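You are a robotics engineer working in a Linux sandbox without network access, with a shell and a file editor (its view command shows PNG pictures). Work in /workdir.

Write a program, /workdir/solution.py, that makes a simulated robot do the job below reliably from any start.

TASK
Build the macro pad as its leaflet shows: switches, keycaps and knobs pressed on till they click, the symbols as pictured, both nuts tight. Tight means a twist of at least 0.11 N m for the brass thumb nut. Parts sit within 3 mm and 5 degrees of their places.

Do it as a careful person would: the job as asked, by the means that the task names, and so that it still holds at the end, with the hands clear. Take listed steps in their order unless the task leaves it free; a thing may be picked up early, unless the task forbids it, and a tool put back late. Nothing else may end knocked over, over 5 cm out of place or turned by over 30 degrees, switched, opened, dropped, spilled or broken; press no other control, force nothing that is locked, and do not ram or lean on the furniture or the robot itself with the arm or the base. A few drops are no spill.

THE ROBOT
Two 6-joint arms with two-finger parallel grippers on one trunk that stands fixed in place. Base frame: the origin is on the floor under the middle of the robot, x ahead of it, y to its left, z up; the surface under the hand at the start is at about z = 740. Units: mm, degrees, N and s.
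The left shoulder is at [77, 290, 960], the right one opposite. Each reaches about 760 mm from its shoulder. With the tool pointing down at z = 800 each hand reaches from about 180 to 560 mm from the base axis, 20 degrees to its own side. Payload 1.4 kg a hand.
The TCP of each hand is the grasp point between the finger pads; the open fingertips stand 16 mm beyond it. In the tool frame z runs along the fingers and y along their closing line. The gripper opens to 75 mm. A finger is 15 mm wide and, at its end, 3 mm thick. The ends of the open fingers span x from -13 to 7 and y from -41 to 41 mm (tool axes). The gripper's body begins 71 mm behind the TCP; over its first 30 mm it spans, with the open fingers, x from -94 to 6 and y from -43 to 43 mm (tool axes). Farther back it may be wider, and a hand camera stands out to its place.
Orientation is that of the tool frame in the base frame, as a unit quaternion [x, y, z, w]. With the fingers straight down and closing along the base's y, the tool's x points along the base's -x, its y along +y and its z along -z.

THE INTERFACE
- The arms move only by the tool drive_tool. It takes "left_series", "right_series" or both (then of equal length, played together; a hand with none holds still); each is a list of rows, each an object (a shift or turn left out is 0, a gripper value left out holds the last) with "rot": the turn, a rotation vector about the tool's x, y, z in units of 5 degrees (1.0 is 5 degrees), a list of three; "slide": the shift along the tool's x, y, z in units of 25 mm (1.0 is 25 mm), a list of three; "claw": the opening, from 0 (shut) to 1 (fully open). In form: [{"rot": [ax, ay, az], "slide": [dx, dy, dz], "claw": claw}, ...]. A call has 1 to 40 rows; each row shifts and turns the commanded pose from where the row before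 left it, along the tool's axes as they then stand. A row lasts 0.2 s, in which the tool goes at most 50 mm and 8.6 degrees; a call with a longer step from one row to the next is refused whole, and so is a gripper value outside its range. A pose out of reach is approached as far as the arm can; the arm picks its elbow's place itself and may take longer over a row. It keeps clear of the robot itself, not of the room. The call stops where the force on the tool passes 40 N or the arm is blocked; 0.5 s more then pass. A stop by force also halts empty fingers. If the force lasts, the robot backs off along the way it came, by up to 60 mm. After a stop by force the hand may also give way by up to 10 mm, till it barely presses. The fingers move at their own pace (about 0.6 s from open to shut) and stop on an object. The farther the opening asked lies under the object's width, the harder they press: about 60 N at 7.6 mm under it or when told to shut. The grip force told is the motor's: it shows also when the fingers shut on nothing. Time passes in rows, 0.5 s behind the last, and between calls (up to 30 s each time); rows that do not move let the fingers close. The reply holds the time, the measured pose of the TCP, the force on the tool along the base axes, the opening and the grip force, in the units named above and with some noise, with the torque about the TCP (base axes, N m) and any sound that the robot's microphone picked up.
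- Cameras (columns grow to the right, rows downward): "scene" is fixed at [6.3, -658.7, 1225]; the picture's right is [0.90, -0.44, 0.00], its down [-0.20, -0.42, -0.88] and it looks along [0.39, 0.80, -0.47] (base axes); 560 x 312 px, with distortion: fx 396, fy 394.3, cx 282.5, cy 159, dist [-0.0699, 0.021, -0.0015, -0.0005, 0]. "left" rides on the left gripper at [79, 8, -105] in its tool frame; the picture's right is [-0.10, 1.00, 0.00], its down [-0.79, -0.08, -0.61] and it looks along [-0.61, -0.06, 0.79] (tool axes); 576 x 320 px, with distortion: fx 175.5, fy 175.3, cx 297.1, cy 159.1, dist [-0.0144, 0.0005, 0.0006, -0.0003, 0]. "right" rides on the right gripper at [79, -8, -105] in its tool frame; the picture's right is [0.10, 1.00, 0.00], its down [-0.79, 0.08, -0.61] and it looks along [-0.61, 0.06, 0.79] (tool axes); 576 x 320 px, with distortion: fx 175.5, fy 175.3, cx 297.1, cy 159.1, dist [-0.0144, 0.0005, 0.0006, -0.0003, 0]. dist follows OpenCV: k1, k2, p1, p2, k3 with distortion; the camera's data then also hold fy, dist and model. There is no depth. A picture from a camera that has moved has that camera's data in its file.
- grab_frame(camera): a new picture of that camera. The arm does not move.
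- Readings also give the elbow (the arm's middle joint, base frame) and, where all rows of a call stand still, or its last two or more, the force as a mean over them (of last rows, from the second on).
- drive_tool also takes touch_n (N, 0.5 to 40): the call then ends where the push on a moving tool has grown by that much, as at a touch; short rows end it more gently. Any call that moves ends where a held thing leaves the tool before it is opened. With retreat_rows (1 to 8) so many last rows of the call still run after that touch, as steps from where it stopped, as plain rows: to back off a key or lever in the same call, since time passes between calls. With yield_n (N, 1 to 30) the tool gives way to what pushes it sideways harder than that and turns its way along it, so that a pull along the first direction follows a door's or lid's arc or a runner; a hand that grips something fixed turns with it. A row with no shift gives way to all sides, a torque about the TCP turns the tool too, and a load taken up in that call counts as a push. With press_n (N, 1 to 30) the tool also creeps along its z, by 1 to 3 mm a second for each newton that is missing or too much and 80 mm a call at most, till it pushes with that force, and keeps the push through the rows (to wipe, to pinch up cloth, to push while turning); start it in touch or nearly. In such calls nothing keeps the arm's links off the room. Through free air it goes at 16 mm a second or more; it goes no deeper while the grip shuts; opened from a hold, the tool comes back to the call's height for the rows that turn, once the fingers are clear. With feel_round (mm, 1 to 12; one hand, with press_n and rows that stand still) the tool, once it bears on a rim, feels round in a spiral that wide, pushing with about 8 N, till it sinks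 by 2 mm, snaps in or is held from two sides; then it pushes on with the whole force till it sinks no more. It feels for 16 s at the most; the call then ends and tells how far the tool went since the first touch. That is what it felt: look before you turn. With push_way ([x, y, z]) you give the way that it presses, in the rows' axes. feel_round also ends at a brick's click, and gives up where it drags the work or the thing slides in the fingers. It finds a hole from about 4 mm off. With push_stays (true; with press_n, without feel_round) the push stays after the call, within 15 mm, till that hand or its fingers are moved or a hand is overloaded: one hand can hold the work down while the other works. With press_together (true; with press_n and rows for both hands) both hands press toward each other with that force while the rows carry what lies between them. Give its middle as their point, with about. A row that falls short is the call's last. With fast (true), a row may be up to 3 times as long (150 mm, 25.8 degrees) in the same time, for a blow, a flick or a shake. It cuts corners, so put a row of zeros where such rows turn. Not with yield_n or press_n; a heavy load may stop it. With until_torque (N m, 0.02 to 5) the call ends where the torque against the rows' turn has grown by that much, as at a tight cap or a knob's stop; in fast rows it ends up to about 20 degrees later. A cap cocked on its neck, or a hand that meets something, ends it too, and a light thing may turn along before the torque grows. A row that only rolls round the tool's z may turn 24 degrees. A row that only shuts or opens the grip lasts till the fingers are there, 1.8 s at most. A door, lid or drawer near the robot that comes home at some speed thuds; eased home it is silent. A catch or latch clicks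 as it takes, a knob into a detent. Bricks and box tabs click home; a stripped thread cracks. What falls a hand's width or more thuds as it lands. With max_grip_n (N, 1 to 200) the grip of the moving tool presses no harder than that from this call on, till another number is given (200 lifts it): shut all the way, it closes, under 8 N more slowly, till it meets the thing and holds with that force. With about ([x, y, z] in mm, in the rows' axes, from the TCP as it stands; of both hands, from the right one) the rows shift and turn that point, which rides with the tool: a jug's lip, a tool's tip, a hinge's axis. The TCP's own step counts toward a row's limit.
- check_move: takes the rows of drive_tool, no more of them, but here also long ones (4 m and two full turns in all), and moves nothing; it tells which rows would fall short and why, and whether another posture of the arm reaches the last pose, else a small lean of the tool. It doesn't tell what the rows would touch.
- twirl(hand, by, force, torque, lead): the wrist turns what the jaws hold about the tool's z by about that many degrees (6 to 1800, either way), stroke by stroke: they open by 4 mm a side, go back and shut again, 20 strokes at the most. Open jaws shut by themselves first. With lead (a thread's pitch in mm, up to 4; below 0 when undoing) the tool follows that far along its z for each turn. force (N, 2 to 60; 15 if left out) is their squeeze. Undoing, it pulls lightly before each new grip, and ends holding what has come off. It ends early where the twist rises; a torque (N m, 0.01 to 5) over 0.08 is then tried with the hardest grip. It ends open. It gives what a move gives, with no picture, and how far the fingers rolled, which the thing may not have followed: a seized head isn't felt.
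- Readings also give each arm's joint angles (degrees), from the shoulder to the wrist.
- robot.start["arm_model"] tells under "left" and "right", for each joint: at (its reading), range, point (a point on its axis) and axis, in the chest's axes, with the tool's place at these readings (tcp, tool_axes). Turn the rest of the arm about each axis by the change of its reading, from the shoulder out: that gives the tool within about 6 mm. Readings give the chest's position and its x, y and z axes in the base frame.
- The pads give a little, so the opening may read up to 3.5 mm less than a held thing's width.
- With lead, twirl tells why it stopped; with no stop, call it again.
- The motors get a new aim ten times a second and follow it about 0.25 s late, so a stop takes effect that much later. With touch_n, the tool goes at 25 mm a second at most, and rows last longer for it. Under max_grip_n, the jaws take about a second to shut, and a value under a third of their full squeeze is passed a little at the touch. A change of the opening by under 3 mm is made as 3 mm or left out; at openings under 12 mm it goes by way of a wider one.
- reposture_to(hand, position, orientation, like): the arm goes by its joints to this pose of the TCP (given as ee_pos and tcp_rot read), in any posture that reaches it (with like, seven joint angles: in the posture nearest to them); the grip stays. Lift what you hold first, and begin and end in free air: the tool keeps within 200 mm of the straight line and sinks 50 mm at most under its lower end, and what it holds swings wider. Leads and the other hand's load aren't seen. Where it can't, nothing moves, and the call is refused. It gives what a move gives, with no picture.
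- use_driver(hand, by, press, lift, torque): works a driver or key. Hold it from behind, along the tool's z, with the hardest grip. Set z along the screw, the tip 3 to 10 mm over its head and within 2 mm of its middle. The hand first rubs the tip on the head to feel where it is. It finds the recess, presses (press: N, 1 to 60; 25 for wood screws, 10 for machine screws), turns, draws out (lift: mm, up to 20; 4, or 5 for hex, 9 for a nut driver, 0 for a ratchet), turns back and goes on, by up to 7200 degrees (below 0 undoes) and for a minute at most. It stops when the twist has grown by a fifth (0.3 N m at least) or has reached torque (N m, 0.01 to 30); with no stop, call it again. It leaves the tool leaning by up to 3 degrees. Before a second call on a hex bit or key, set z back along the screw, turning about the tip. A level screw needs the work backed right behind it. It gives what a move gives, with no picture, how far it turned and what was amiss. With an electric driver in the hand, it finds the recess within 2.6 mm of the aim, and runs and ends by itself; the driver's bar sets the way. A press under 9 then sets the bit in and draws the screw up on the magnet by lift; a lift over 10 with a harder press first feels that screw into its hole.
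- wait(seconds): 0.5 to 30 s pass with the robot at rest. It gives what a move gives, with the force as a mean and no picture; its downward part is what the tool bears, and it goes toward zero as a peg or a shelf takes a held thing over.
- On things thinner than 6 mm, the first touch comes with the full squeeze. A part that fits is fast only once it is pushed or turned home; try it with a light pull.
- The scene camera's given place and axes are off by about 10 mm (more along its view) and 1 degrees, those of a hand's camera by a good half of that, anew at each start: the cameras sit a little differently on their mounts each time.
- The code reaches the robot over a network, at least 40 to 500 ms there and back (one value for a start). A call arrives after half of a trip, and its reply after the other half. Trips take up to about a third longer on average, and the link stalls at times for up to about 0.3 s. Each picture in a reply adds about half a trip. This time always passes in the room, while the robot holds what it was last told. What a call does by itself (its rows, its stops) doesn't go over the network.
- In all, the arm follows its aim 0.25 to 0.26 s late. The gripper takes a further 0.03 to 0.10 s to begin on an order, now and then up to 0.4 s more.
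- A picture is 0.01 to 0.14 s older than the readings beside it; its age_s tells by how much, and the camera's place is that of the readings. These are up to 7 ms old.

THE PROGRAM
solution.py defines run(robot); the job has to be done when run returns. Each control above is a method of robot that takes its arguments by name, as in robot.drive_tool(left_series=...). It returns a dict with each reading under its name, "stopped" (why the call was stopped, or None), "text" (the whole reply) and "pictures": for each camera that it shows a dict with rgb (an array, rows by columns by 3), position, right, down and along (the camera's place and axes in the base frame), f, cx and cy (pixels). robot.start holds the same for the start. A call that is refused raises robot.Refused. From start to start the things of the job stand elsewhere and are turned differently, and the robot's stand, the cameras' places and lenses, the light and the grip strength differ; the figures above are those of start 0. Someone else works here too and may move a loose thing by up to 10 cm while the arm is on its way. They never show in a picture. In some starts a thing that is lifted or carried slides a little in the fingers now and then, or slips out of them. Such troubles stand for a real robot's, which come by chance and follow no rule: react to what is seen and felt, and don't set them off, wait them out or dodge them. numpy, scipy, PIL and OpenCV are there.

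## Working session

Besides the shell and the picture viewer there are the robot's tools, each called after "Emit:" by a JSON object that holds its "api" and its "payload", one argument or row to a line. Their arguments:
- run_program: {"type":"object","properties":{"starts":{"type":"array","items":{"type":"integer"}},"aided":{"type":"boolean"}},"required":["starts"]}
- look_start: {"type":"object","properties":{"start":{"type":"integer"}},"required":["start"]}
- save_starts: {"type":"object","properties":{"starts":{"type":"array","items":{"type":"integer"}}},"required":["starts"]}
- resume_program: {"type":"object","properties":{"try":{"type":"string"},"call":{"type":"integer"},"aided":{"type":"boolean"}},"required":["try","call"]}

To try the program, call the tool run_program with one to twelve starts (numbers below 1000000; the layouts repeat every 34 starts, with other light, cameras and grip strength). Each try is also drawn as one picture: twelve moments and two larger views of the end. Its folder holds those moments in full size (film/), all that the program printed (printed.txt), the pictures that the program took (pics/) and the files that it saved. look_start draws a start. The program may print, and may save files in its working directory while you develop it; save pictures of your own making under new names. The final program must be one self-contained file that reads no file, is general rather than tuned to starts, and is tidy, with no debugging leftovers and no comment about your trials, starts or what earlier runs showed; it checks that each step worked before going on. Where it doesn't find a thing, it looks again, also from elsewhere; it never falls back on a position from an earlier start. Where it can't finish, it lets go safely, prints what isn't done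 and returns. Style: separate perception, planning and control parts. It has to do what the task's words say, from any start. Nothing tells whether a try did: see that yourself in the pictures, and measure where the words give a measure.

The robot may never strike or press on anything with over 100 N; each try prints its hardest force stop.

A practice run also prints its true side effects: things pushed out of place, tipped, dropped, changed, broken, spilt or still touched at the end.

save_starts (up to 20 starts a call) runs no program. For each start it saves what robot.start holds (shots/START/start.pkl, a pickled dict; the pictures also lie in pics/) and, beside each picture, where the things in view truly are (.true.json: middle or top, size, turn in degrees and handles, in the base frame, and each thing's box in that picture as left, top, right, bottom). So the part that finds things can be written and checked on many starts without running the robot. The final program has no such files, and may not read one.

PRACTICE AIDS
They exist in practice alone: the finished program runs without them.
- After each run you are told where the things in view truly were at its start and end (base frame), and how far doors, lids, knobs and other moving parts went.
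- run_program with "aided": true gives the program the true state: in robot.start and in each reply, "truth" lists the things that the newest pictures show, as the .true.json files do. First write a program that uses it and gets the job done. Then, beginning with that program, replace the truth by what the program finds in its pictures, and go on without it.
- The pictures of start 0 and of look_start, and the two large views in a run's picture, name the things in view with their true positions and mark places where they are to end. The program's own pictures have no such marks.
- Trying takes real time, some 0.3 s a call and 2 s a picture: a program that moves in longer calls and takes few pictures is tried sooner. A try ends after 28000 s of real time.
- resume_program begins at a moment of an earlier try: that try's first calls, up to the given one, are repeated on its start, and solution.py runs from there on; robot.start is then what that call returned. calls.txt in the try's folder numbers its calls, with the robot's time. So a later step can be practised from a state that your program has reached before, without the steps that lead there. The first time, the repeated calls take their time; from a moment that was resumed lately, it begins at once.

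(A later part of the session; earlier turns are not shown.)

```bash
cd /workdir; grep -n "DONE" runs/056_start324/log.txt | cut -c1-100; awk '/DONE the green keycap/,0' runs/056_start324/log.txt | cut -c1-210 | head -120
```

```text
14:21 DONE finding the board clock 51 real 41 cpu 8
36:127 DONE finding the parts clock 397 real 303 cpu 86
66:226 DONE drawing the case nearer clock 559 real 422 cpu 93
85:283 DONE switch 1 clock 648 real 503 cpu 103
106:329 DONE switch 2 clock 723 real 575 cpu 111
126:374 DONE switch 3 clock 795 real 639 cpu 116
152:441 DONE switch 4 clock 886 real 725 cpu 122
170:496 DONE switch 5 clock 963 real 794 cpu 126
185:531 DONE the frame clock 1013 real 834 cpu 128
242:673 DONE nut 1 clock 1380 real 1187 cpu 138
306:884 DONE nut 2 clock 1844 real 1606 cpu 149
328:977 DONE the red keycap clock 1972 real 1718 cpu 157
352:1058 DONE the green keycap clock 2087 real 1828 cpu 164
414:1252 DONE the white keycap clock 2352 real 2076 cpu 175
475:1311 DONE the yellow keycap clock 2430 real 2137 cpu 178
530:1364 DONE the blue keycap clock 2505 real 2194 cpu 182
574:1406 DONE knob 1 clock 2568 real 2239 cpu 189
625:1455 DONE knob 2 clock 2635 real 2290 cpu 194
1058 DONE the green keycap clock 2087 real 1828 cpu 164
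1058 plan move white keycap [93.9 -198.4 6.4]y-30t0 (right y-30 l30 o28 sq1 c0.1) [-73.5 -147.4 19.6]y120t150 
1061 hover 287 281 342 0 [97.0 -199.2 6.4]y-30t0 [97.2 -198.3 6.5]y-28t0 #1061 <white [97 -199 6] y-30 t0>
1090 closed 17.1 17.8 [0.4 1.3 -0.0][-0.3 0.6 -0.2] [3.4 0.0 13.3] wanted [4.0 -0.0 13.0] <white [97 -199 6] y-30 t0> case[15.3 -0.1]-0.0
1092    held 446 0.62 -1.40 1.40 
1094    held 394 0.38 0.22 1.17 
1100 put [-70.8 -150.8 7.0]y-60t1 [-0.8 0.6 -0.6][-0.3 0.2 0.1] <white [-71 -149 11] y-61 t1> case[15.3 -0.1]-0.0
1102 plan fit white keycap [-70.8 -150.8 6.4]y-60t0 (left y-60 l38 o28 sq1 c0.1) 4.41 -90.0 
1105 hover 261 269 267 0 [-72.2 -149.1 6.3]y-60t0 [-72.1 -149.4 6.1]y-60t0 #1105 <white [-72 -149 6] y-60 t0>
1141 closed 17.5 17.8 [-0.2 -0.8 0.3][0.0 0.0 -0.2] [3.4 0.0 13.1] wanted [4.0 0.0 13.0] <white [-72 -149 6] y-60 t0> case[15.2 -0.1]-0.1
1143    held 581 0.02 1.91 -1.91 
1145    held 310 1.94 -0.70 -1.21 
1152    held 158 0.69 2.17 -3.38 
1152 gauge [-18.0 12.0] [1.8 -1.4 0.9] 2.80 [3.1 -0.4 16.9] #1152 <white [-1 91 32] y-91 t1> case[15.3 -0.1]-0.0
1154    held 146 0.56 -1.58 -1.80 
1154 gauge [-18.0 12.0] [-2.1 -1.8 0.5] 3.50 [1.9 -0.2 18.4] #1154 <white [-5 94 33] y-91 t4> case[15.4 -0.1]-0.0
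1156    held 134 0.00 0.00 -1.80 
1156 gauge [-18.0 12.0] [-0.5 -1.2 -0.3] 3.40 [2.3 -0.2 17.8] #1156 <white [-3 96 33] y-91 t2> case[15.4 -0.1]-0.0
1161 peck [0.00 0.00] [-0.5 2.7 0.3] 3.40 0 #1161 <white [15 88 37] y-90 t2> case[15.3 -0.1]-0.0
1163 peck [0.00 0.00] [-0.8 1.0 0.0] 4.10 0 #1163 <white [15 86 37] y-90 t3> case[15.3 -0.1]-0.0
1165 peck [0.00 0.00] [0.1 0.5 -0.1] 2.50 0 #1165 <white [15 86 37] y-90 t2> case[15.4 -0.0]-0.0
1167 peck [0.00 0.00] [0.9 0.4 -0.1] 4.90 0 #1167 <white [16 86 37] y-90 t2> case[15.3 -0.0]-0.1
1169 peck [-0.6 -0.1] [-0.7 0.7 0.0] 2.30 0 #1169 <white [14 86 37] y-90 t3> case[15.3 -0.0]-0.1
1171 peck [0.6 -0.9] [-0.7 -0.2 -0.1] 3.90 0 #1171 <white [15 84 37] y-90 t3> case[15.3 -0.0]-0.1
1173 peck [-0.1 1.6] [-0.1 -1.5 -0.0] 3.90 0 #1173 <white [15 85 37] y-90 t3> case[15.2 -0.1]-0.1
1175 peck [-0.5 -1.5] [-0.13 0.28 0.02] 3.80 0 #1175 <white [15 84 37] y-90 t3> case[15.2 -0.1]-0.1
1177 peck [1.0 0.5] [-0.2 -1.1 -0.1] 3.30 0 #1177 <white [16 84 37] y-90 t3> case[15.3 -0.1]-0.1
1179 peck [-1.0 1.0] [-0.42 -0.45 0.02] 2.40 0 #1179 <white [14 85 37] y-90 t3> case[15.3 -0.1]-0.1
1187    held 134 -1.09 1.24 -3.04 
1187 gauge [-18.0 12.0] [2.1 1.8 -0.1] 4.20 [3.3 -0.3 16.9] #1187 <white [-1 99 33] y-90 t3> case[15.3 -0.2]-0.1
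1189    held 133 -0.12 1.20 -4.24 
1189 gauge [-18.0 12.0] [-1.0 -0.2 0.1] 3.20 [3.2 -0.4 17.1] #1189 <white [-3 95 33] y-90 t3> case[15.3 -0.2]-0.1
1194 peck [0.4 -2.2] [-3.7 2.7 0.4] 2.50 0 #1194 <white [12 84 37] y-90 t5> case[15.5 -0.2]-0.0
1196 peck [0.5 2.3] [2.3 -2.3 -0.1] 3.00 0 #1196 <white [18 84 37] y-90 t4> case[15.5 -0.2]-0.0
1198 peck [-1.2 -1.1] [0.1 2.5 -0.0] 4.60 0 #1198 <white [15 85 37] y-89 t5> case[15.4 -0.1]-0.0
1200 peck [1.3 -0.8] [0.9 1.2 -0.3] 3.50 0 #1200 <white [18 84 36] y-90 t5> case[15.4 -0.2]-0.0
1202 peck [-0.7 2.5] [0.3 -1.5 -0.2] 2.70 0 #1202 <white [15 85 37] y-90 t5> case[15.4 -0.2]-0.0
1204 peck [-0.3 -2.9] [-1.9 -0.8 0.2] 2.70 0 #1204 <white [13 80 37] y-90 t5> case[15.4 -0.2]-0.0
1206 peck [1.3 1.8] [-1.3 -0.4 -1.0] 3.40 0 #1206 <white [15 86 36] y-89 t11> case[15.4 -0.2]-0.0
1209    held 141 4.63 0.37 -4.61 
1209 pressed 0 2.15 4.63 #1209 <white [16 86 35] y-88 t19> case[15.4 -0.2]-0.0
1217    held 45.4 0.00 0.00 -4.61 
1217 gauge [-21.0 0.0] [3.4 -0.5 1.5] 4.60 [-1.8 -0.5 23.0] #1217 <white [-2 89 35] y-88 t18> case[15.4 -0.1]-0.0
1219    held 173 0.49 -2.86 -1.75 
1219 gauge [-21.0 0.0] [-0.2 -0.9 0.0] 3.50 [-2.3 -0.2 23.4] #1219 <white [-5 91 35] y-89 t18> case[15.3 -0.1]-0.1
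1224 peck [-1.6 0.4] [1.1 2.1 -3.6] 2.00 0 #1224 <white [15 95 35] y-89 t18> case[15.3 -0.2]-0.1
1227    held -16.5 0.00 0.00 -1.75 
1227 pressed 0 6.75 0.00 #1227 <white [14 93 33] y-90 t3> case[15.3 -0.2]-0.1
1231    height 476 483 [-1.3 -0.1 9.4] [14.3 85.2 37.1]y-86t0 (#1231) 
1231 seen 9.40 <green [16 62 33] y-91 t0> case[15.4 -0.2]-0.0
1231 plan press 1.56 left -30.0 20.0 
1238 top 16 [-0.1 -0.1 -1.0] <white [13 93 33] y-89 t3> case[15.2 -0.2]-0.0
1241 top 24 [-0.7 -0.8 -2.0] <green [16 62 33] y-91 t0> case[15.2 -0.2]-0.0
1244 top 32 [0.1 -1.7 -4.7] <green [16 62 33] y-91 t0> case[15.2 -0.2]-0.0
1246 top 32 [0.8 -1.3 -4.2] <green [16 62 33] y-91 t0> case[15.2 -0.2]-0.0
1247 reply stops so far: 1 stopped in row 8 (left hand): the arm was blocked (hand on something outside); the commanded pose is now the measured one 
1248 reply stops so far: 1 
1249 reply stops so far: 1 
1250 reply stops so far: 1 
1251 reply stops so far: 1 
1252    height 508 684 [-0.5 0.4 5.0] [13.3 82.6 31.0]y179t0 (#1252) 
1252 seen 4.96 <green [16 62 33] y-91 t0> case[15.3 -0.1]-0.0
1252 DONE the white keycap clock 2352 real 2076 cpu 175
1252 plan fit yellow keycap [12.2 -328.8 -5.5]y-178t0 (right y2 l38 o28 sq1 c0.0) 4.32 90.0 
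1253 reply stops so far: 1 
1254 reply stops so far: 1 
1255 hover 353 353 351 0 [12.0 -328.8 -5.5]y-177t0 [11.8 -328.7 -5.3]y-177t0 #1255 <yellow [12 -329 -6] y-178 t0>
1256 reply stops so far: 1 
1257 reply stops so far: 1 
1258 reply stops so far: 1 
1259 reply stops so far: 1 
1260 reply stops so far: 1 
1261 reply stops so far: 1 
1262 reply stops so far: 1 
1263 reply stops so far: 1 
1265 reply stops so far: 1 
1266 reply stops so far: 1 
1267 reply stops so far: 1 
1268 reply stops so far: 1 
1269 reply stops so far: 1 
1270 reply stops so far: 1 
1271 reply stops so far: 1 
1272 reply stops so far: 1 
1274 reply stops so far: 1 
1275 reply stops so far: 1 
1276 reply stops so far: 1 
1277 reply stops so far: 1 
1278 reply stops so far: 1 
1279 reply stops so far: 1 
1280 reply stops so far: 1 
1281 reply stops so far: 1 
1282 reply stops so far: 1 
1284 reply stops so far: 1 
1285 reply stops so far: 1 
1286 reply stops so far: 1 
1288 reply stops so far: 1 
1288 closed 17.1 17.8 [-0.3 0.8 -0.2][-0.0 -0.2 -0.9] [7.3 0.0 13.0] wanted [4.0 0.0 13.0] <yellow [12 -329 -6] y-178 t0> case[15.3 -0.2]-0.0
1289 reply stops so far: 1 
1290    held 412 -3.43 1.33 -1.33 
1291 reply stops so far: 1 
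1292 locate 1 ((187 195) (126 134)) [-0.8 2.6 0.8][0.0 -0.1 0.3] 
1292    held 299 0.00 0.00 -1.33 
1293 reply stops so far: 1 
1294 reply stops so far: 1 
1295 reply stops so far: 1 
1296 reply stops so far: 1 
1298 reply stops so far: 1 
1299 reply stops so far: 1 
1300    held 154 -0.44 -1.71 0.39 
1300 gauge [-15.0 -18.0] [3.3 -3.2 1.1] 4.50 [3.1 0.0 13.7] #1300 <yellow [3 -14 32] y-91 t1> case[15.5 -0.2]-0.0
1301 reply stops so far: 1 
1302    held 200 -0.06 -0.81 1.20 
1302 gauge [-15.0 -18.0] [1.9 0.3 0.2] 3.20 [2.8 0.1 14.1] #1302 <yellow [2 -13 32] y-90 t2> case[15.5 -0.2]-0.0
1303 reply stops so far: 1 
1304 reply stops so far: 1 
1305 reply stops so far: 1 
1306 reply stops so far: 1 
1307 peck [0.00 0.00] [0.1 0.5 -1.9] 3.10 0 #1307 <yellow [16 5 34] y-90 t3> case[15.5 -0.2]-0.0
1308 reply heard: snap stops so far: 1 
1309    held 25.8 0.00 0.00 1.20 
```

```bash
cd /workdir; cat src/m_job.py
```

```text
# =============================================================================
# The job
# =============================================================================
class Job:
    """Goes through the leaflet's steps. A step is a method that tells whether it is done or has only come nearer."""
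    EASY_X, FARTHEST_X, MOST_DRAG = 445.0, 655.0, 38.0
    FAILED_FITS = (np.linalg.LinAlgError, cv2.error, ValueError, IndexError)

    def __init__(self, robot):
        self.robot, self.cell = robot, Cell(robot)
        self.random, self.failures = np.random.default_rng(0), 0
        self.scout = Scout(self.cell, self.whim)
        self.regrasps = 0

    def whim(self, shape=None):
        return self.random.uniform(0, min(2.0 * self.failures, 6), shape)

    def steps(self):
        case = self.cell.case
        steps = [("finding the board", self.get_bearings), ("finding the parts", self.take_stock),
                 ("drawing the case nearer", self.draw_case_nearer)]
        steps += [(f"switch {i + 1}", partial(self.fill, Seat(case, SWITCH, y))) for i, y in enumerate(SOCKETS_Y)]
        steps += [("the frame", self.put_frame_on)]
        steps += [(f"nut {i + 1}", partial(self.fill, Seat(case, NUT, y))) for i, y in enumerate(STUDS_Y)]
        steps += [(f"the {KEYCAPS[i].name}", partial(self.fill, Seat(case, KEYCAPS[i], SOCKETS_Y[i])))
                  for i in (2, 1, 0, 4, 3)]
        return steps + [(f"knob {i + 1}", partial(self.fill, Seat(case, KNOB, y))) for i, y in enumerate(SHAFTS_Y)]

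    def get_bearings(self):
        pictures = self.robot.start["pictures"]
        if self.failures:
            pictures = {name: self.robot.grab_frame(camera=name)["pictures"][name] for name in pictures}
        self.scout.get_bearings(pictures)
        return True

    def take_stock(self):
        self.scout.search()
        log("stock", self.cell.parts)
        return True

    def refresh(self, kind=None):
        """Looks again at whatever is in doubt, and for a loose part of this kind if none is known."""
        cell, scout = self.cell, self.scout
        for body in [cell.frame] * (not cell.framed) + [cell.case]:
            if body.lost:
                scout.find_again(body)
        for part in cell.loose():
            if part.lost:
                cell.forget(part)
                scout.search(part.pose[:3, 3])
        if kind and not cell.loose(kind):
            cell.parts = [part for part in cell.parts if part.seat]
            scout.search()
            if not cell.loose(kind):
                self.failures += 3
                raise Trouble(f"no {kind.name} is to be found")

    def planner(self, part, seat=None):
        middles = {"nut": STUDS_Y[int(part.pose[1, 3] < 0)], "knob": SHAFTS_Y[0]}
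        seat = seat or Seat(self.cell.case, part.kind, middles.get(part.kind.family, WINDOW_Y))
        return Planner(self.cell.arms, self.cell.solids(part), part, seat, self.whim)

    def move(self, part, grip, tool):
        log("plan move", part, grip, tool)
        handling = Handling(self.cell, grip.arm)
        handling.take(part, grip)
        handling.put_down(part, tool, grip.opening)
        part.lost |= not grip.square

    def move_one_of(self, parts):
        """Takes the handiest of these parts to a free spot."""
        ways = [(*self.planner(part).staged(), part) for part in parts]
        cost, grip, tool, part = min(ways, key=lambda way: way[0], default=(np.inf, None, None, None))
        if not np.isfinite(cost):
            raise Trouble("a part cannot be gripped where it lies")
        self.move(part, grip, tool)

    def draw_case_nearer(self):
        """A case at the limit of the arms' reach is drawn toward them, by its studs in turn. Parts that lie in
        its way, or far beyond it, are fetched first."""
        cell = self.cell
        far = apply(inverse(cell.arms[0].model.base), (CASE_X, 0, 0))[0] - self.EASY_X
        if far < 12:
            return True
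        self.refresh()
        x = CASE_X - min(far, self.MOST_DRAG)
        studs = apply(cell.case.pose, [(0, y, 0) for y in STUDS_Y])
        i = studs[:, 0].argmax()
        if studs[i, 0] < x + 8:
            return True
        in_the_way = [part for part in cell.loose() if inside(part.pose[:3, 3], PLATE + (0, 16), (x - 16, 0))]
        beyond = [part for part in cell.loose() if self.failures < 3 and abs(part.pose[1, 3]) < PLATE[1]
                  and part.pose[0, 3] - CASE_X + far > self.FARTHEST_X - self.EASY_X]
        if in_the_way or beyond:
            self.move_one_of(in_the_way + beyond)
            return False
        target = np.r_[x, studs[i, 1:]]
        places = [pose(p=place + (STUD_HEIGHT - 4) * UP) for place in (studs[i], target)]
        solids = [part.solid() for part in cell.parts] + [cell.leaflet.solid]
        cost, arm, yaw, lean = best_grasp(cell.arms, solids, places, YAWS, [Dragging.OPENING], Dragging.PAD,
                                          self.whim)
        log("plan drag", i, target, cost, arm.hand, yaw, lean)
        if np.isfinite(cost):
            Dragging(cell, arm).drag(STUDS_Y[i], target, yaw, lean)
        return not np.isfinite(cost)

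    def fill(self, seat):
        """Brings a part into the seat, or makes fast the one that is in it."""
        cell = self.cell
        self.refresh()
        found = [part for part in cell.loose(seat.kind) if seat.bears(part)]
        if found and (seat.kind is NUT or self.failures % 6 < 3):
            found[0].seat = seat
            cell.update_case()
        parts = [part for part in cell.parts if part.seat is seat]
        in_the_way = [part for part in cell.loose() if seat.blocked_by(part)]
        if parts:
            self.make_fast(parts[0])
        elif in_the_way and self.failures < 10:
            self.move_one_of(in_the_way)
        else:
            self.bring(seat)
        return any(part.fast for part in cell.parts if part.seat is seat)

    def bring(self, seat):
        """Fits a part into the seat, or moves one to where it is easier to take."""
        cell = self.cell
        self.refresh(seat.kind)
        planners = [self.planner(part, seat) for part in cell.loose(seat.kind)]
        (cost, grip, yaw), part = min(((plan.direct(), plan.part) for plan in planners), key=lambda way: way[0][0])
        if cost > REGRASP_COST:
            staged, other = min(((plan.staged(), plan.part) for plan in planners), key=lambda way: way[0][0])
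            if staged[0] + 4 * self.regrasps < cost:
                self.regrasps += other.upright
                self.move(other, *staged[1:])
                return
        if not np.isfinite(cost):
            self.move_one_of([part for part in cell.loose() if any(
                0 < np.linalg.norm(part.pose[:3, 3] - plan.part.pose[:3, 3]) < 45 for plan in planners)])
            return
        log("plan fit", part, grip, cost, yaw)
        Handling(cell, grip.arm).take(part, grip)
        Fitting(cell, grip.arm, seat, yaw, grip.lean).fit()

    def make_fast(self, part):
        seat, height = part.seat, self.scout.height_in(part.seat)
        log("seen", height)
        if height is None:
            part.seat, part.lost = None, True
            self.cell.update_case()
            raise Missing(f"the {part.kind.name} is not in its seat")
        if part.kind is NUT:
            self.tighten(seat, height)
            part.fast = True
        elif part.presses and height < seat.home + 0.7:
            part.fast = True
        elif part.presses > 2:
            part.seat, part.lost = None, True
            self.cell.update_case()
            raise Trouble(f"the {part.kind.name} does not go home")
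        else:
            part.presses += 1
            part.fast = self.press_home(seat, height)

    def press_home(self, seat, height):
        cell = self.cell
        top = pose(p=seat.at(height + seat.kind.height / 2)[:3, 3])
        solids = [cell.leaflet.solid] + [part.solid() for part in cell.parts if part.seat is not seat]
        cost, arm, yaw, lean = best_grasp(cell.arms, solids, [top], YAWS, [0], fingertip(0), self.whim)
        log("plan press", cost, arm.hand, yaw, lean)
        if not np.isfinite(cost):
            raise Trouble(f"no hand can press the {seat.kind.name}")
        return Pressing(cell, arm).press(seat, height, yaw, lean)

    def tighten(self, seat, height):
        cell = self.cell
        arm, lean, yaws = best_stroke(cell.arms, [cell.leaflet.solid], seat.at(seat.home)[:3, 3])
        if arm is None:
            raise Trouble("no hand can turn the nut")
        log("plan stroke", arm.hand, lean, yaws[0], yaws[-1])
        Tightening(cell, arm, seat, height, lean, yaws).tighten()

    def put_frame_on(self):
        """A frame that can only be taken by one bar is first laid back on its rails."""
        cell = self.cell
        self.refresh()
        grip = best_frame_grip(cell, self.whim)
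        log("plan frame", grip.cost, grip.arm.hand, grip.place, grip.hand)
        if not np.isfinite(grip.cost):
            self.move_one_of([part for part in cell.loose()
                              if inside(apply(inverse(cell.frame.pose), part.pose[:3, 3]), (PLATE[0] + 25, 70))])
            return False
        framing = Framing(cell, grip)
        framing.take()
        if grip.whole:
            framing.put_on()
        else:
            framing.put_frame_back()
        return grip.whole

    def free_hands(self):
        """After a mishap: sets down what a hand holds, and lifts the hands off the work."""
        cell = self.cell
        for arm in cell.arms:
            if arm.parked:
                continue
            if arm.held is None and arm.grip > 5:
                arm.fingers(arm.opening + 6, 2)
            arm.rise(np.clip(2 * arm.SAFE_Z - arm.tool[2, 3], 0, HOVER))
            if arm.held is cell.frame:
                Handling(cell, arm).put_frame_back()
            elif arm.held:
                tool = free_spot(arm, cell.solids(arm.held))
                part, part.pose = arm.held, tool @ arm.hold
                Handling(cell, arm).put_down(part, tool, arm.opening + 4)
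                part.lost = True

    def persist(self, step):
        """Repeats a step till it is done, with a limit on the failures. Tells whether it was done."""
        self.failures = self.regrasps = 0
        for arm in self.cell.arms:
            arm.mishaps = []
        mishap = False
        for _ in range(48):
            try:
                if mishap:
                    self.free_hands()
                    mishap = False
                if step():
                    return True
            except (Trouble, self.robot.Refused, *self.FAILED_FITS) as trouble:
                print(f"trying again: {trouble}")
                log("TROUBLE", trouble)
                for arm in self.cell.arms:
                    if not isinstance(trouble, Missing):
                        arm.mishaps.append(arm.tool)
                self.failures, mishap = self.failures + 1, True
                if self.failures > 15:
                    break
        return False

    def run(self):
        steps = self.steps()
        while steps and self.persist(steps[0][1]):
            log("DONE", steps[0][0])
            steps.pop(0)
        self.persist(self.withdraw)
        print("not done: " + ", ".join(name for name, _ in steps) if steps else "the macro pad is built")

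    def withdraw(self):
        self.free_hands()
        for arm in self.cell.arms:
            arm.park()
        return True


def run(robot):
    cv2.setNumThreads(1)
    Job(robot).run()
```

View /workdir/runs/056_start324/film.png

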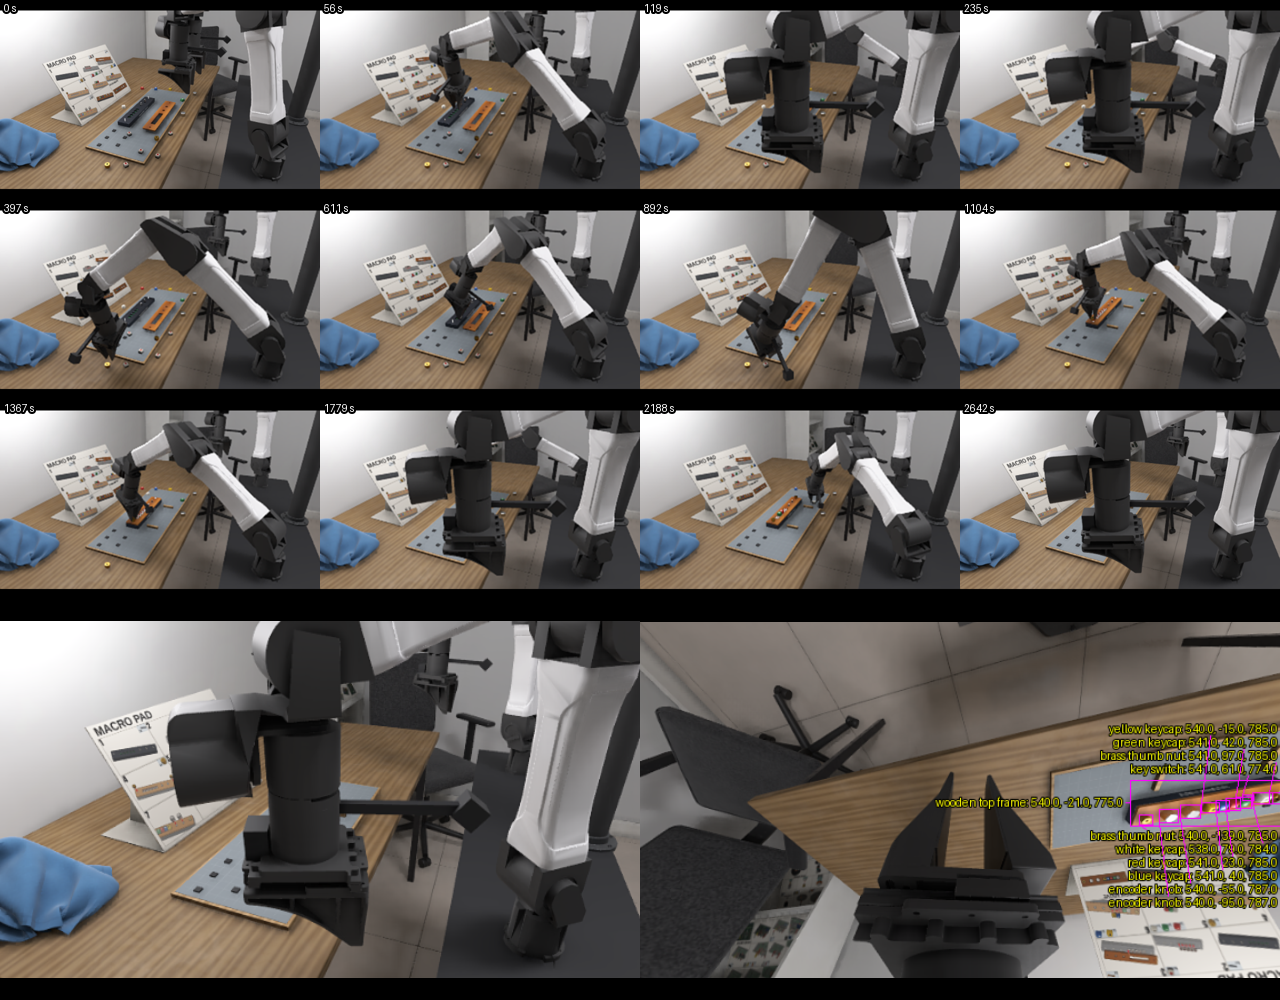

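```bash
cd /workdir/dev; export OMP_NUM_THREADS=1 OPENBLAS_NUM_THREADS=1; cat rp.py; cat ../src/d_parts.py
```

```text
from lib import *
def run_pics(run,S):
    d=sorted(glob.glob(f'/workdir/runs/{int(run):03d}_start{S}*'))[0];M=[]
    with open(d+'/pics.pk','rb') as f:
        while 1:
            try: M.append(pickle.load(f))
            except EOFError: break
    F=sorted([f for f in glob.glob(d+'/pics/*.png') if not os.path.basename(f).startswith('000_')],key=lambda f:int(os.path.basename(f).split('_')[0]))
    F=F[len(F)-len(M):] if len(F)>=len(M) else F
    return {m['n']:dict(m,file=f) for m,f in zip(M,F)}
def pic(m):
    p=Picture.__new__(Picture);p.rgb=cv2.imread(m['file'])[...,::-1].astype(np.float32);p.height,p.width=p.rgb.shape[:2];p.K,p.dist=m['K'],m['dist'];p.hidden=np.zeros((p.height,p.width),np.uint8)
    p.pose=m['mount']
    for h in hand_hulls(m['opening']): p.hide(h)
    p.scenery=scenery(m['case'],m.get('frame',pose(p=(FRAME_X,0,RAIL_HEIGHT))));p.pose=m['pose'];p.light=None;p.shade=1.0;p.usual_light=np.full(3,p.rgb.mean());p.n=m["n"];p.located=m['located'];assert m['hand'] in m['file'];return p
def crop(p,P,mm=17,size=150,label=''):
    uv=p.project(P);r=mm*p.K[0,0]/p.local(P)[2]
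    u,v=np.meshgrid(np.linspace(-r,r,size)+uv[0],np.linspace(-r,r,size)+uv[1])
    im=cv2.remap(p.rgb.astype(np.uint8),u.astype(np.float32),v.astype(np.float32),cv2.INTER_CUBIC)[::-1,::-1,::-1].copy()
    im=np.clip(im*min(2.5,110/np.median(p.rgb)),0,255).astype(np.uint8)
    cv2.putText(im,label or str(p.n),(2,10),0,0.35,(255,0,255),1);return im
def tip(m): return apply(m['pose']@inverse(m['mount']),(1.5,0,13))
if __name__=='__main__':
    # rp.py run start mode n...   mode: f (full, edges) | t (tip crop) | x,y,z (crop at a point)
    a=sys.argv;M=run_pics(a[1],a[2]);ims=[]
    N=[]
    for w in a[4:]: N+=[n for n in M if int(w.split('-')[0])<=n<=int(w.split('-')[-1])]
    for n in N:
        m=M[n];p=pic(m)
        if a[3]=='f':
            im=draw_edges(p,[Body(case_edges(),m['case']),Body(board_edges())],1)[::-1,::-1].copy();cv2.putText(im,str(n),(2,12),0,.45,(255,0,255),1);ims.append(im)
        elif a[3][0]=='t': ims.append(crop(p,tip(m),float(a[3][1:] or 30),200))
        else:
            v=list(map(float,a[3].split(',')));ims.append(crop(p,np.array(v[:3]),(v+[25])[3],200))
    mont(ims,'/workdir/v/a.png',2 if a[3]=='f' else min(6,len(ims)),1)
def moves(d):
    M=[]
    with open(d+'/moves.pk','rb') as f:
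        while 1:
            try: M.append(pickle.load(f))
            except EOFError: break
    return M


# =============================================================================
# Perception: the small parts, by drawing them and comparing with the pictures
# =============================================================================
def mat_colour(picture):
    """The mat's colour in this picture, by which all other colours are measured; the usual one if it shows none."""
    if picture.light is None:
        spots = np.array([(x, y, 0) for x in (-105, -100, -12, 98, 106) for y in range(-280, 281, 10)]
                         + [(x, y, 0) for x in range(-80, 81, 20) for y in (-280, -180, -150, 150, 180, 280)], float)
        uv = picture.project(spots)
        clear = picture.shows(uv[None])[0] & (picture.local(spots)[:, 2] > 30)
        clear &= ~behind(picture.eye, spots + 0.5 * UP, picture.scenery)
        picture.light = np.median(picture.sample(uv[None, clear])[0], 0) if clear.sum() > 10 else picture.usual_light
    return picture.light


def shades(colours, reference):
    """Colours against a reference, as redness, blueness and brightness."""
    red, green, blue = np.moveaxis(np.log((colours + 6) / (reference + 6)), -1, 0)
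    return np.stack([red - green, blue - green, (red + green + blue) / 3], -1)


def oddness(pictures, kind, middle):
    """How badly the colour round this point suits a kind of part, in squared deviations."""
    core = middle + np.array(np.meshgrid(*[(-4, -2, 0, 2, 4)] * 2, (-3, 0, 3))).reshape(3, -1).T
    seen = np.vstack([shades(p.sample(p.project(core)[None])[0], mat_colour(p)) for p in pictures])
    mean, deviation = LOOKS[kind.name]
    return (((np.median(seen, 0) - mean) / deviation) ** 2).sum()


def smoothing(count, sigma):
    weights = np.exp(-0.5 * ((np.arange(count)[:, None] - np.arange(count)) / sigma) ** 2)
    return (weights / weights.sum(1, keepdims=True)).astype(np.float32)


class Patch:
    """The piece of a picture round a part. Each face of the part may take a colour of its own, near that of
    its material, and each face of the known things round it any; slow changes, such as shadows, count little."""
    FINE, NOISE, FIRM, KEEP = 3, 0.07, 0.001, 0.15

    def __init__(self, picture, middle, radius=17.0):
        self.picture, self.middle = picture, np.array(middle, float)
        ball = picture.project(middle + radius * np.vstack([np.eye(3), -np.eye(3), unit(corners([-1] * 3, [1] * 3))]))
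        self.low = np.floor(ball.min(0))
        self.size = tuple(np.clip(np.ceil(ball.max(0)) - self.low + 1, 8, 80).astype(int)[::-1])
        height, width = self.size
        self.uv = self.low + np.stack(np.meshgrid(np.arange(width), np.arange(height)), -1)
        self.valid = picture.shows(self.uv).astype(np.float32)
        self.pixel = (np.arange(height * self.FINE)[:, None] // self.FINE * width
                      + np.arange(width * self.FINE) // self.FINE).ravel()
        self.blur, self.wide = ([smoothing(n, sigma) for n in self.size] for sigma in (picture.blur, 2.0))
        self.norm = (1 - self.KEEP) / (self.wide[0] @ self.valid @ self.wide[1].T + 1e-6)
        self.light = mat_colour(picture).astype(np.float32)
        self.seen = self._detail(self._cut(np.zeros((1, 2)))[0])
        self.backdrop, self.screen = self._scenery()
        self.plain = self._paint(KINDS[0], self.backdrop)[0]

    def _cut(self, shifts):
        """The patch at each of these shifts: shifts by colours by rows by columns."""
        uv = (self.uv + shifts[:, None, None]).reshape(-1, self.size[1], 2)
        return np.moveaxis((self.picture.sample(uv) / self.light).reshape(len(shifts), *self.size, 3), -1, 1)

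    def _detail(self, layers):
        layers = layers * self.valid
        layers = layers - self.wide[0] @ layers @ self.wide[1].T * self.norm * self.valid
        return layers.reshape(*layers.shape[:-2], -1)

    def _fine(self, points):
        """Where these points fall on the fine grid, in sixteenths."""
        uv = (self.picture.project(points) - self.low + 0.5) * self.FINE - 0.5
        return np.rint(np.clip(uv, -999, 999) * 16).astype(np.int32)

    def _scenery(self):
        """Labels for the faces of the known things, and where those stand in front of the part."""
        labels, screen = np.zeros((2, *np.multiply(self.size, self.FINE)), np.uint8)
        label = Kind.LABELS
        for T, half in self.picture.scenery:
            middle, eye = apply(inverse(T), [self.middle, self.picture.eye])
            near = np.array([np.maximum(middle - 60, -half), np.minimum(middle + 60, half)])
            apart = np.abs(middle) > half
            in_front = apart.any() and (np.sign(middle) * eye < half)[apart].all()
            for axis in np.flatnonzero((np.abs(eye) > half) & (near[0] <= near[1]).all()):
                face, label = near.copy(), label - 1
                face[:, axis] = np.sign(eye[axis]) * half[axis]
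                outline = cv2.convexHull(self._fine(apply(T, corners(*face))))
                cv2.fillConvexPoly(labels, outline, label, shift=4)
                if in_front:
                    cv2.fillConvexPoly(screen, outline, 255, shift=4)
        return labels, screen

    def _labels(self, kind, T, alone=False):
        eye = (self.picture.eye - T[:3, 3]) @ T[:3, :3]
        faces = np.flatnonzero(((eye - kind.middles) * kind.normals).sum(1) > 0)
        uv = self._fine(apply(T, kind.points))
        labels = np.zeros_like(self.backdrop) if alone else self.backdrop.copy()
        for i in faces[np.argsort(-np.abs(kind.middles[faces, 2] - eye[2]))]:
            cv2.fillConvexPoly(labels, uv[kind.spans[i]], kind.labels[i], shift=4)
        return labels if alone else cv2.copyTo(self.backdrop, self.screen, labels)

    def _layers(self, kind, labels):
        """The labels in view, the detail that each adds to the picture and how firm its colour is."""
        labels = labels.ravel()
        used = np.flatnonzero(np.bincount(labels))
        index = np.zeros(used[-1] + 1, int)
        index[used] = np.arange(len(used))
        cover = np.bincount(index[labels] * self.valid.size + self.pixel, minlength=len(used) * self.valid.size)
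        cover = cover.astype(np.float32).reshape(-1, *self.size) / self.FINE ** 2
        firm = kind.firmness[used] * (self.FIRM * ((cover * self.valid).sum((1, 2)) + 2))[:, None, None]
        return used, self._detail(self.blur[0] @ cover @ self.blur[1].T), firm

    @staticmethod
    def _normal(weighted, layers, firm):
        normal = np.einsum("ij,kl->ikjl", weighted @ layers.T, np.eye(3))
        each = np.arange(len(layers))
        normal[each, :, each, :] += firm
        return normal.reshape(3 * len(layers), -1)

    def scanner(self, places):
        """A function that tells, for a part at each of these places, how much of the detail it explains."""
        stack = self._detail(self._cut(self.picture.project(places) - self.picture.project(self.middle)))
        energy = (stack ** 2).sum((1, 2)).mean()
        plain = (stack @ self._detail(self.valid)) ** 2 / ((self._detail(self.valid) ** 2).sum() + 1e-6)

        def scan(kind, R):
            T = pose(R, self.middle + (kind.depth(R) - 8) * UP)
            used, layers, firm = self._layers(kind, self._labels(kind, T, alone=True))
            pull = np.einsum("ikl,il->ik", firm, kind.colours[used])
            match = (stack.reshape(-1, layers.shape[1]) @ layers.T).reshape(len(places), 3, -1)
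            match = (match.transpose(0, 2, 1) + pull).reshape(len(places), -1)
            explained = (match.T * np.linalg.solve(self._normal(layers, layers, firm), match.T)).sum(0)
            return (explained - (pull * kind.colours[used]).sum() - plain.sum(1)) / np.sqrt(energy + 1e-6)

        return scan

    def _paint(self, kind, labels):
        """Finds the best colours for these labels, and what is then left unexplained."""
        used, layers, firm = self._layers(kind, labels)
        usual, weight, lit = kind.colours[used], np.ones(self.valid.size, np.float32), 1.0
        pull = np.einsum("ikl,il->ik", firm, usual)
        for _ in range(2):
            weighted = layers * weight
            match = weighted @ self.seen.T + lit * pull
            colours = np.linalg.solve(self._normal(weighted, layers, firm), match.ravel()).reshape(-1, 3)
            lit = np.clip((pull * colours).sum() / (pull * usual).sum(), self.picture.shade, 1)
            rest = self.seen - colours.T.astype(np.float32) @ layers
            weight = 1 / (1 + (rest ** 2).sum(0) / self.NOISE ** 2)
        odd = colours - lit * usual
        palette = kind.colours.astype(np.float32)
        palette[used] = colours
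        cost = np.einsum("ik,ikl,il", odd, firm, odd) / self.NOISE ** 2 - np.log(weight).sum()
        return cost, (palette, layers, rest, weight)

    def explain(self, kind, T):
        """What a part in this pose gains over no part at all."""
        cost, state = self._paint(kind, self._labels(kind, T))
        return self.plain - cost, state

    def draw(self, kind, T, palette):
        image = cv2.resize(palette.take(self._labels(kind, T), 0), self.size[::-1], interpolation=cv2.INTER_AREA)
        return self.blur[0] @ np.moveaxis(image, -1, 0) @ self.blur[1].T

    def slope(self, kind, pairs, state):
        """Normal equations for steps from the first toward the second pose of each pair."""
        palette, layers, rest, weight = state
        J = self._detail(np.array([self.draw(kind, b, palette) - self.draw(kind, a, palette) for a, b in pairs])) / 2
        weighted = layers * weight
        J = J - J @ weighted.T @ np.linalg.inv(weighted @ layers.T + 3 * np.eye(len(layers), dtype=np.float32)) @ layers
        pull = (J * weight).reshape(len(J), -1) / self.NOISE ** 2
        return pull @ J.reshape(len(J), -1).T, pull @ rest.ravel()


def fit_part(patches, kind, T, moves, limits, rounds=5):
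    """Refines a part's pose by the nudges `moves`, each about as often as its limit says at the most.
    Returns what the part explains of the patches, and the pose."""
    def judge(x):
        found = [patch.explain(kind, nudged(T, x @ moves)) for patch in patches]
        return sum(gain for gain, _ in found) - ((x / limits) ** 2).sum(), x, [state for _, state in found]

    gain, x, states = judge(np.zeros(len(moves)))
    for _ in range(rounds):
        pairs = [(nudged(T, x @ moves - move), nudged(T, x @ moves + move)) for move in moves]
        normal, pull = np.diag(0.2 + 1.0 / limits ** 2), -x / limits ** 2
        for patch, state in zip(patches, states):
            more = patch.slope(kind, pairs, state)
            normal, pull = normal + more[0], pull + more[1]
        step = np.linalg.solve(normal, pull)
        trials = (judge(x + stride * step) for stride in (2.5, 1))
        better = next((trial for trial in trials if trial[0] > gain), None)
        if better is None:
            break
        gain, x, states = better
    return gain, nudged(T, x @ moves)


def freedoms(kind, T, tipping=True, slack=(4.0, 4.0, 1.0), slack_deg=8.0):
    """The nudges (0.4 mm or 2.5 degrees) that a part standing or lying about may take, and their limits."""
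    axes = list(T[:3, :2].T) * bool(tipping) + [T[:3, 2]] * bool(kind.period)
    moves = [np.r_[0.4 * axis, 0, 0, 0] for axis in np.eye(3)] + [np.r_[0, 0, 0, np.radians(2.5) * a] for a in axes]
    return np.array(moves), np.r_[np.divide(slack, 0.4), [slack_deg / 2.5] * len(axes)]


def resting(kind, R, xy, floor=ground):
    return pose(R, np.r_[xy[:2], floor(xy) + kind.depth(R)])


def scan_kinds(pictures, kinds, xy, reach, floor):
    """For every kind and attitude the best place round xy: (score, kind, pose), the best first."""
    steps = np.arange(-reach, reach + 0.1, 1.5)
    places = np.array([(xy[0] + x, xy[1] + y, 8) for x in steps for y in steps if np.hypot(x, y) < reach + 1])
    places[:, 2] += floor(places)
    middle = np.r_[xy[:2], floor(xy) + 8]
    scanners = [Patch(picture, middle).scanner(places) for picture in pictures]
    found = []
    for kind in kinds:
        for R in kind.attitudes():
            scores = sum(scan(kind, R) for scan in scanners)
            found.append((scores.max(), kind, resting(kind, R, places[scores.argmax()], floor)))
    return sorted(found, key=lambda entry: -entry[0])


def same_way(kind, A, B):
    """Whether two poses of a part differ too little to be told apart by a rough search."""
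    turned = wrap(yaw_of(inverse(A) @ B), kind.period) if kind.period and tilt_of(A) < 1 else 0
    return A[:3, 2] @ B[:3, 2] > 0.85 and abs(turned) < 40


def likely_kinds(pictures, kinds, middle):
    """The kinds whose colour is seen at or near this point."""
    near = middle + np.array([(0, 0, 0), (4, 0, 0), (-4, 0, 0), (0, 4, 0), (0, -4, 0)])
    odd = np.array([min(oddness(pictures, kind, point) for point in near) for kind in kinds])
    return [kind for kind, value in zip(kinds, odd) if value < odd.min() + 22]


def recognise(pictures, kinds, xy, reach=9.0, floor=ground):
    """What lies round xy, and how: (merit for each picture, kind, pose), the best first."""
    kinds = likely_kinds(pictures, kinds, np.r_[xy[:2], floor(xy) + 8])
    rough = []
    for rank, (_, kind, T) in enumerate(scan_kinds(pictures, kinds, xy, reach, floor)):
        rivals = [U for other, U in rough if other is kind]
        first = not any((tilt_of(U) < 1) == (tilt_of(T) < 1) for U in rivals)
        if not any(same_way(kind, T, U) for U in rivals) and (len(rough) < 4 or first and rank < 60):
            rough.append((kind, T))
    patches = [Patch(picture, rough[0][1][:3, 3], 19) for picture in pictures]

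    def judge(kind, T, rounds):
        tipped = 1 < tilt_of(T) < 179
        gain, T = fit_part(patches, kind, T, *freedoms(kind, T, tipped, (4.0, 4.0, 3.0 if tipped else 1.0)), rounds)
        gain = min(gain / len(patches), 3 * np.median([patch.explain(kind, T)[0] for patch in patches]))
        return gain - 6 * min(oddness(pictures, kind, T[:3, 3]), 40) - 8 * (tilt_of(T) > 1), kind, T

    found = sorted((judge(kind, T, 2) for kind, T in rough), key=lambda entry: -entry[0])
    found = [judge(kind, T, 4) if merit > 0.7 * found[0][0] else (merit, kind, T) for merit, kind, T in found]
    return sorted(found, key=lambda entry: -entry[0])


def slid(picture, kind, T, slack=1.0):
    """What a part explains of one picture, and its pose, when it may only slide on the level."""
    moves = np.c_[0.4 * np.eye(3)[:2], np.zeros((2, 3))]
    return fit_part([Patch(picture, T[:3, 3])], kind, T, moves, np.full(2, slack / 0.4), 4)


def seen_height(pictures, seat):
    """The height of a part's underside as the pictures show it, or None if it does not stand in its seat.
    A switch that is cocked in its socket counts, as it can be pressed straight."""
    kind = seat.kind
    patches = [Patch(picture, seat.at((seat.home + seat.mouth) / 2)[:3, 3], 21) for picture in pictures]

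    def explained(T):
        return np.mean([patch.explain(kind, T)[0] for patch in patches])

    T = max((seat.at(height) for height in np.arange(seat.home, seat.mouth + 0.5)), key=explained)
    T = fit_part(patches, kind, T, np.c_[0.4 * np.eye(3), np.zeros((3, 3))], np.array([0.7, 0.7, 5.0]))[1]
    level = T[2, 3] - kind.height / 2
    _, _, rival = recognise(pictures, [kind], T[:3, 3], 4.5, lambda xy: np.full(xy.shape[:-1], level))[0]
    aside, height = np.linalg.norm((rival[:3, 3] - T[:3, 3])[:2]), T[2, 3] - seat.at(0)[2, 3]
    log("   height", explained(T), explained(rival), T[:3, 3] - seat.at(0)[:3, 3], rival, pictures)
    if explained(T) <= 50:
        return None
    if tilt_of(rival) < 15 and aside < 3 or explained(rival) < 1.3 * explained(T) + 30:
        return height
    cocked = kind is SWITCH and tilt_of(rival) < 32 and aside < 3.5
    return max(height, seat.home + 2) if cocked else None


def lookalikes(kind, T):
    """A pose and those easily taken for it: a keycap's at each quarter turn, a round part's end for end."""
    if kind.family == "keycap" and tilt_of(T) < 10:
        return [T @ pose(rot_z(90 * quarter)) for quarter in range(4)]
    if not kind.period:
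        return [T, shifted(T @ pose(rot_x(180)), T[:3, 2] * (4, 4, 0) * (kind is NUT))]
    return [T]


def picture_votes(picture, kind, T):
    """How well each of the lookalikes suits the picture; one picture's say is limited."""
    gains = np.array([slid(picture, kind, U)[0] for U in lookalikes(kind, slid(picture, kind, T)[1])])
    return np.maximum(gains - gains.max(), -40)
```

```bash
cd /workdir; cat src/j_scout.py
```

```text
# =============================================================================
# Control: looking for things
# =============================================================================
class Scout:
    """Moves the cameras about to find the board, the leaflet and the parts."""
    TABLE_HEIGHT = 740.0
    SURVEY = np.array([(x, side * y, 0.0) for side in (1, -1)
                       for x, row in ((0, (70, 200, 330)), (-150, (330, 200, 70)), (140, (70, 200, 330))) for y in row])
    FAR, CLOSE = (250, 280, 220), (153, 168, 188, 212, 240)
    STEEP = 0.55                          # a flatter line of sight shows mostly a part's unlit sides
    LEAST_MERIT = 70.0

    def __init__(self, cell, whim):
        self.cell, self.whim = cell, whim
        self.pictures, self.visited = [], []

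    def get_bearings(self, data):
        """Finds the board in pictures from all cameras, then lets each hand learn where it truly is."""
        cell, pictures = self.cell, {name: Picture(entry) for name, entry in data.items()}
        for arm in cell.arms:
            picture = pictures[arm.hand]
            arm.model.fit_mount(picture, arm.opening)
            cell.mask(arm, picture)
            picture.pose = picture.reported
        board = find_board(pictures.values(), self.TABLE_HEIGHT)
        for arm in cell.arms:
            arm.model.begin(board)
            cell.locate(arm, pictures[arm.hand], least=0.75)
        for arm in cell.arms:
            cell.use(arm)
            located = []
            for i in range(7):
                place = (FRAME_X, arm.side * (70 + 40 * (i % 3)), 160 - 60 * min(sum(located), 1) + 5 * i)
                arm.travel(arm.within_reach(pose(tool_down(-30 * arm.side * (i % 3), 20), place)), WIDEST)
                picture = cell.snap(arm)
                arm.model.fit_mount(picture, arm.opening)
                cell.mask(arm, picture)
                located.append(any(cell.locate(arm, picture, widen, 0.7) for widen in (0, 4, 9)))
                if sum(located) >= 3 and arm.model.mount_fits >= 3:
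                    break
            else:
                raise Trouble(f"the {arm.hand} camera does not find the board or its own fingers")
        cell.leaflet.stand(*find_leaflet(self.views([(BOARD[0] + 40, y, 0) for y in (-150, -20, 150)], (300, 330))))

    def view(self, point, distances, others=()):
        """A new picture of the point, or None where no camera gets there."""
        cell = self.cell
        arm, tool = best_view(cell.arms, cell.solids(), np.array(point, float), distances, others, self.whim)
        if arm is None:
            return None
        cell.use(arm)
        arm.travel(tool, LOOK_OPENING)
        self.pictures.append(cell.look(arm))
        return self.pictures[-1]

    def views(self, points, distances):
        return [picture for picture in (self.view(point, distances) for point in points) if picture]

    def close_views(self, point):
        """Those of the pictures at hand that show the point well, each from another side."""
        views, screens = [], self.cell.fixtures()
        for picture in sorted(self.pictures, key=lambda picture: np.linalg.norm(picture.eye - point)):
            ray = picture.eye - point
            good = np.linalg.norm(ray) < 180 and unit(ray)[2] > self.STEEP and picture.local(point)[2] > 80
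            if (good and picture.shows(picture.project(point + corners([-12] * 3, [12] * 3))[None]).all()
                    and not behind(picture.eye, point[None] - 3 * UP, screens)[0]
                    and all(unit(ray) @ unit(view.eye - point) < 0.93 for view in views)):
                views.append(picture)
        return views[:3]

    def inspect(self, xy, kinds=KINDS, reach=9.0):
        """Looks closely at a spot, and lists the part that lies there if it is a new one."""
        cell = self.cell
        point = np.r_[xy[:2], cell.floor(xy) + 8]
        views = self.close_views(point)
        while len(views) < 3:
            picture = self.view(point, self.CLOSE, views)
            if picture is None:
                break
            views.append(picture)
        if not views:
            return
        for picture in views:
            picture.shade = 1.0 if unit(picture.eye - point)[2] > self.STEEP else 0.5
        found = recognise(views, kinds, xy, reach, cell.floor)
        if np.linalg.norm((found[0][2][:3, 3] - point)[:2]) > 0.7 * reach:
            found = max(found, recognise(views, kinds, found[0][2][:3, 3], 7.0, cell.floor), key=lambda f: f[0][0])
        guesses = [(merit, kind, raised(T, max(0, resting(kind, T[:3, :3], T[:3, 3], cell.floor)[2, 3] - T[2, 3])))
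                   for merit, kind, T in found if merit > self.LEAST_MERIT]
        log("inspect", xy, len(views), guesses and guesses[0][0], guesses and guesses[0][1].name, guesses[0][2] if guesses else pose(p=point), views)
        if guesses:
            merit, _, T = guesses[0]
            rivals = [part for part in cell.parts if np.linalg.norm(T[:3, 3] - part.pose[:3, 3]) < 11]
            if all(merit > 1.2 * part.guesses[0][0] for part in rivals):
                cell.parts = [part for part in cell.parts if part not in rivals]
                self.enter(Part(guesses), views)

    def enter(self, part, views):
        """Lists a new part and makes out which way it faces. Where there are then too many of its kind, the most
        doubtful one is taken for a lacking kind, or for nothing."""
        cell = self.cell
        cell.parts.append(part)
        for picture in views:
            part.vote(picture)
        while not part.legible and len(views) < 7 and (picture := self.view(part.pose[:3, 3], self.CLOSE, views)):
            views.append(picture)
            part.vote(picture)
        if cell.count(part.kind) > part.kind.count:
            ways = [(other, [guess for guess in other.guesses if guess[1] in self.lacking()])
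                    for other in cell.loose(part.kind)]
            other, guesses = min(ways, key=lambda way: way[0].guesses[0][0] - sum(guess[0] for guess in way[1][:1]))
            cell.forget(other)
            log("surplus", other, guesses and guesses[0][1].name)
            if guesses:
                self.enter(Part(guesses), self.close_views(other.pose[:3, 3]))

    def height_in(self, seat):
        """How high a part stands in its seat, or None if no picture from any side shows it there."""
        views = []
        while len(views) < 3 and (picture := self.view(seat.at(seat.home)[:3, 3], self.CLOSE, views)):
            views.append(picture)
            if self.cell.case.lost:
                raise Missing("the case is not where it was")
            if (height := seen_height(views, seat)) is not None:
                return height
        return None

    def lacking(self):
        """The kinds of which fewer parts are known than the kit has."""
        return [kind for kind in KINDS if self.cell.count(kind) < kind.count]

    def spots(self, least):
        """The places that stand out in the pictures at hand and are neither explained nor inspected."""
        cell, view = self.cell, TopView(ground)
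        known = [(T, half + 1.5) for T, half in cell.fixtures()[1:] + [part.solid()[:2] for part in cell.parts]]
        for picture in self.pictures:
            view.add(picture, known + [cell.leaflet.sheet])
        return [(score, point) for score, point in view.spots(least) if distance(point, cell.leaflet.solid) > 0]

    def inspect_spots(self, least):
        """Inspects the spots one after the other, the clear ones first, till no part is lacking."""
        for _ in range(3):
            spots, count = self.spots(least) if self.lacking() else [], len(self.cell.parts)
            log("spots", spots)
            while spots and self.lacking():
                last = self.visited[-1] if self.visited else np.zeros(3)
                _, point = spots.pop(np.argmin([np.linalg.norm(point - last) + 4000 * max(0.9 - score, 0)
                                                for score, point in spots]))
                taken = self.visited + [part.pose[:3, 3] for part in self.cell.parts]
                if all(np.linalg.norm((point - other)[:2]) > 8 for other in taken):
                    self.visited.append(point)
                    self.inspect(point)
            if len(self.cell.parts) == count:
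                break

    def search_slabs(self):
        """Looks for lacking parts on top of the case and the frame."""
        cell = self.cell
        for body in [cell.case] + [cell.frame] * (not cell.framed):
            for y in np.linspace(-120, 120, 9):
                points = apply(body.pose, [(x, y + along, 0) for x in (-16, 0, 16) for along in (-8, 8)])
                picture = self.lacking() and self.view(points.mean(0) + 14 * UP, self.CLOSE)
                for point in points if picture else []:
                    merit, _, T = recognise([picture], self.lacking() or KINDS, point, 10, cell.floor)[0]
                    if merit > 100 and all(np.linalg.norm(T[:3, 3] - part.pose[:3, 3]) > 11 for part in cell.parts):
                        self.inspect(T[:3, 3])

    def sweep(self, points):
        """Looks afresh at the table round these points, if a part is lacking."""
        if self.lacking():
            self.pictures, self.visited = [], []
            self.views(points, self.FAR)
            self.inspect_spots(0.6)

    def search(self, near=None):
        """Looks for the parts that are lacking: first round a point, then everywhere and ever more closely."""
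        points = self.SURVEY
        if near is not None:
            self.pictures = []
            self.inspect(near, self.lacking() or KINDS, 14.0)
            points = points[np.sort(np.linalg.norm(points - near, axis=1).argsort()[:5])]
        self.sweep(points)
        self.sweep(self.SURVEY + (-20, 25, 0))
        self.search_slabs()
        self.inspect_spots(0.4)

    def find_again(self, body):
        """Finds the case or the frame after it has been moved. The loose frame may lie aslant on other things."""
        cell, last = self.cell, body.pose
        pictures = self.views([last[:3, 3] * (1, 1, 0) + (0, y, 0) for y in (-90, 0, 90)], (300, 330))
        if body is cell.frame:
            levels = (0, RAIL_HEIGHT, CASE_HEIGHT, CASE_HEIGHT + STUD_HEIGHT)
            guesses = [find_frame(pictures, raised(last, level - last[2, 3])) for level in levels]
            doubt, screens = spread((8, 8, 4), (1.5, 10, 4)), cell.case.solids()
        else:
            guesses = [(find_frame if cell.framed else find_case)(pictures, last)]
            doubt, screens = planar(9, 5), [] if cell.framed else cell.frame.solids()
        T, share = match_body(pictures, body, [last] + guesses, doubt, screens)
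        log("found again", share, T, pictures)
        body.lost = share < 0.35
        body.pose, body.covariance = last if body.lost else T, 0.05 * doubt
        if not body.lost and np.linalg.norm(difference(last, T) * (1, 1, 1, 130, 130, 130)) < 1.5:
            body.least *= 0.7
        cell.follow_case()
        if body.lost:
            raise Trouble("the case or the frame is not to be found")
```

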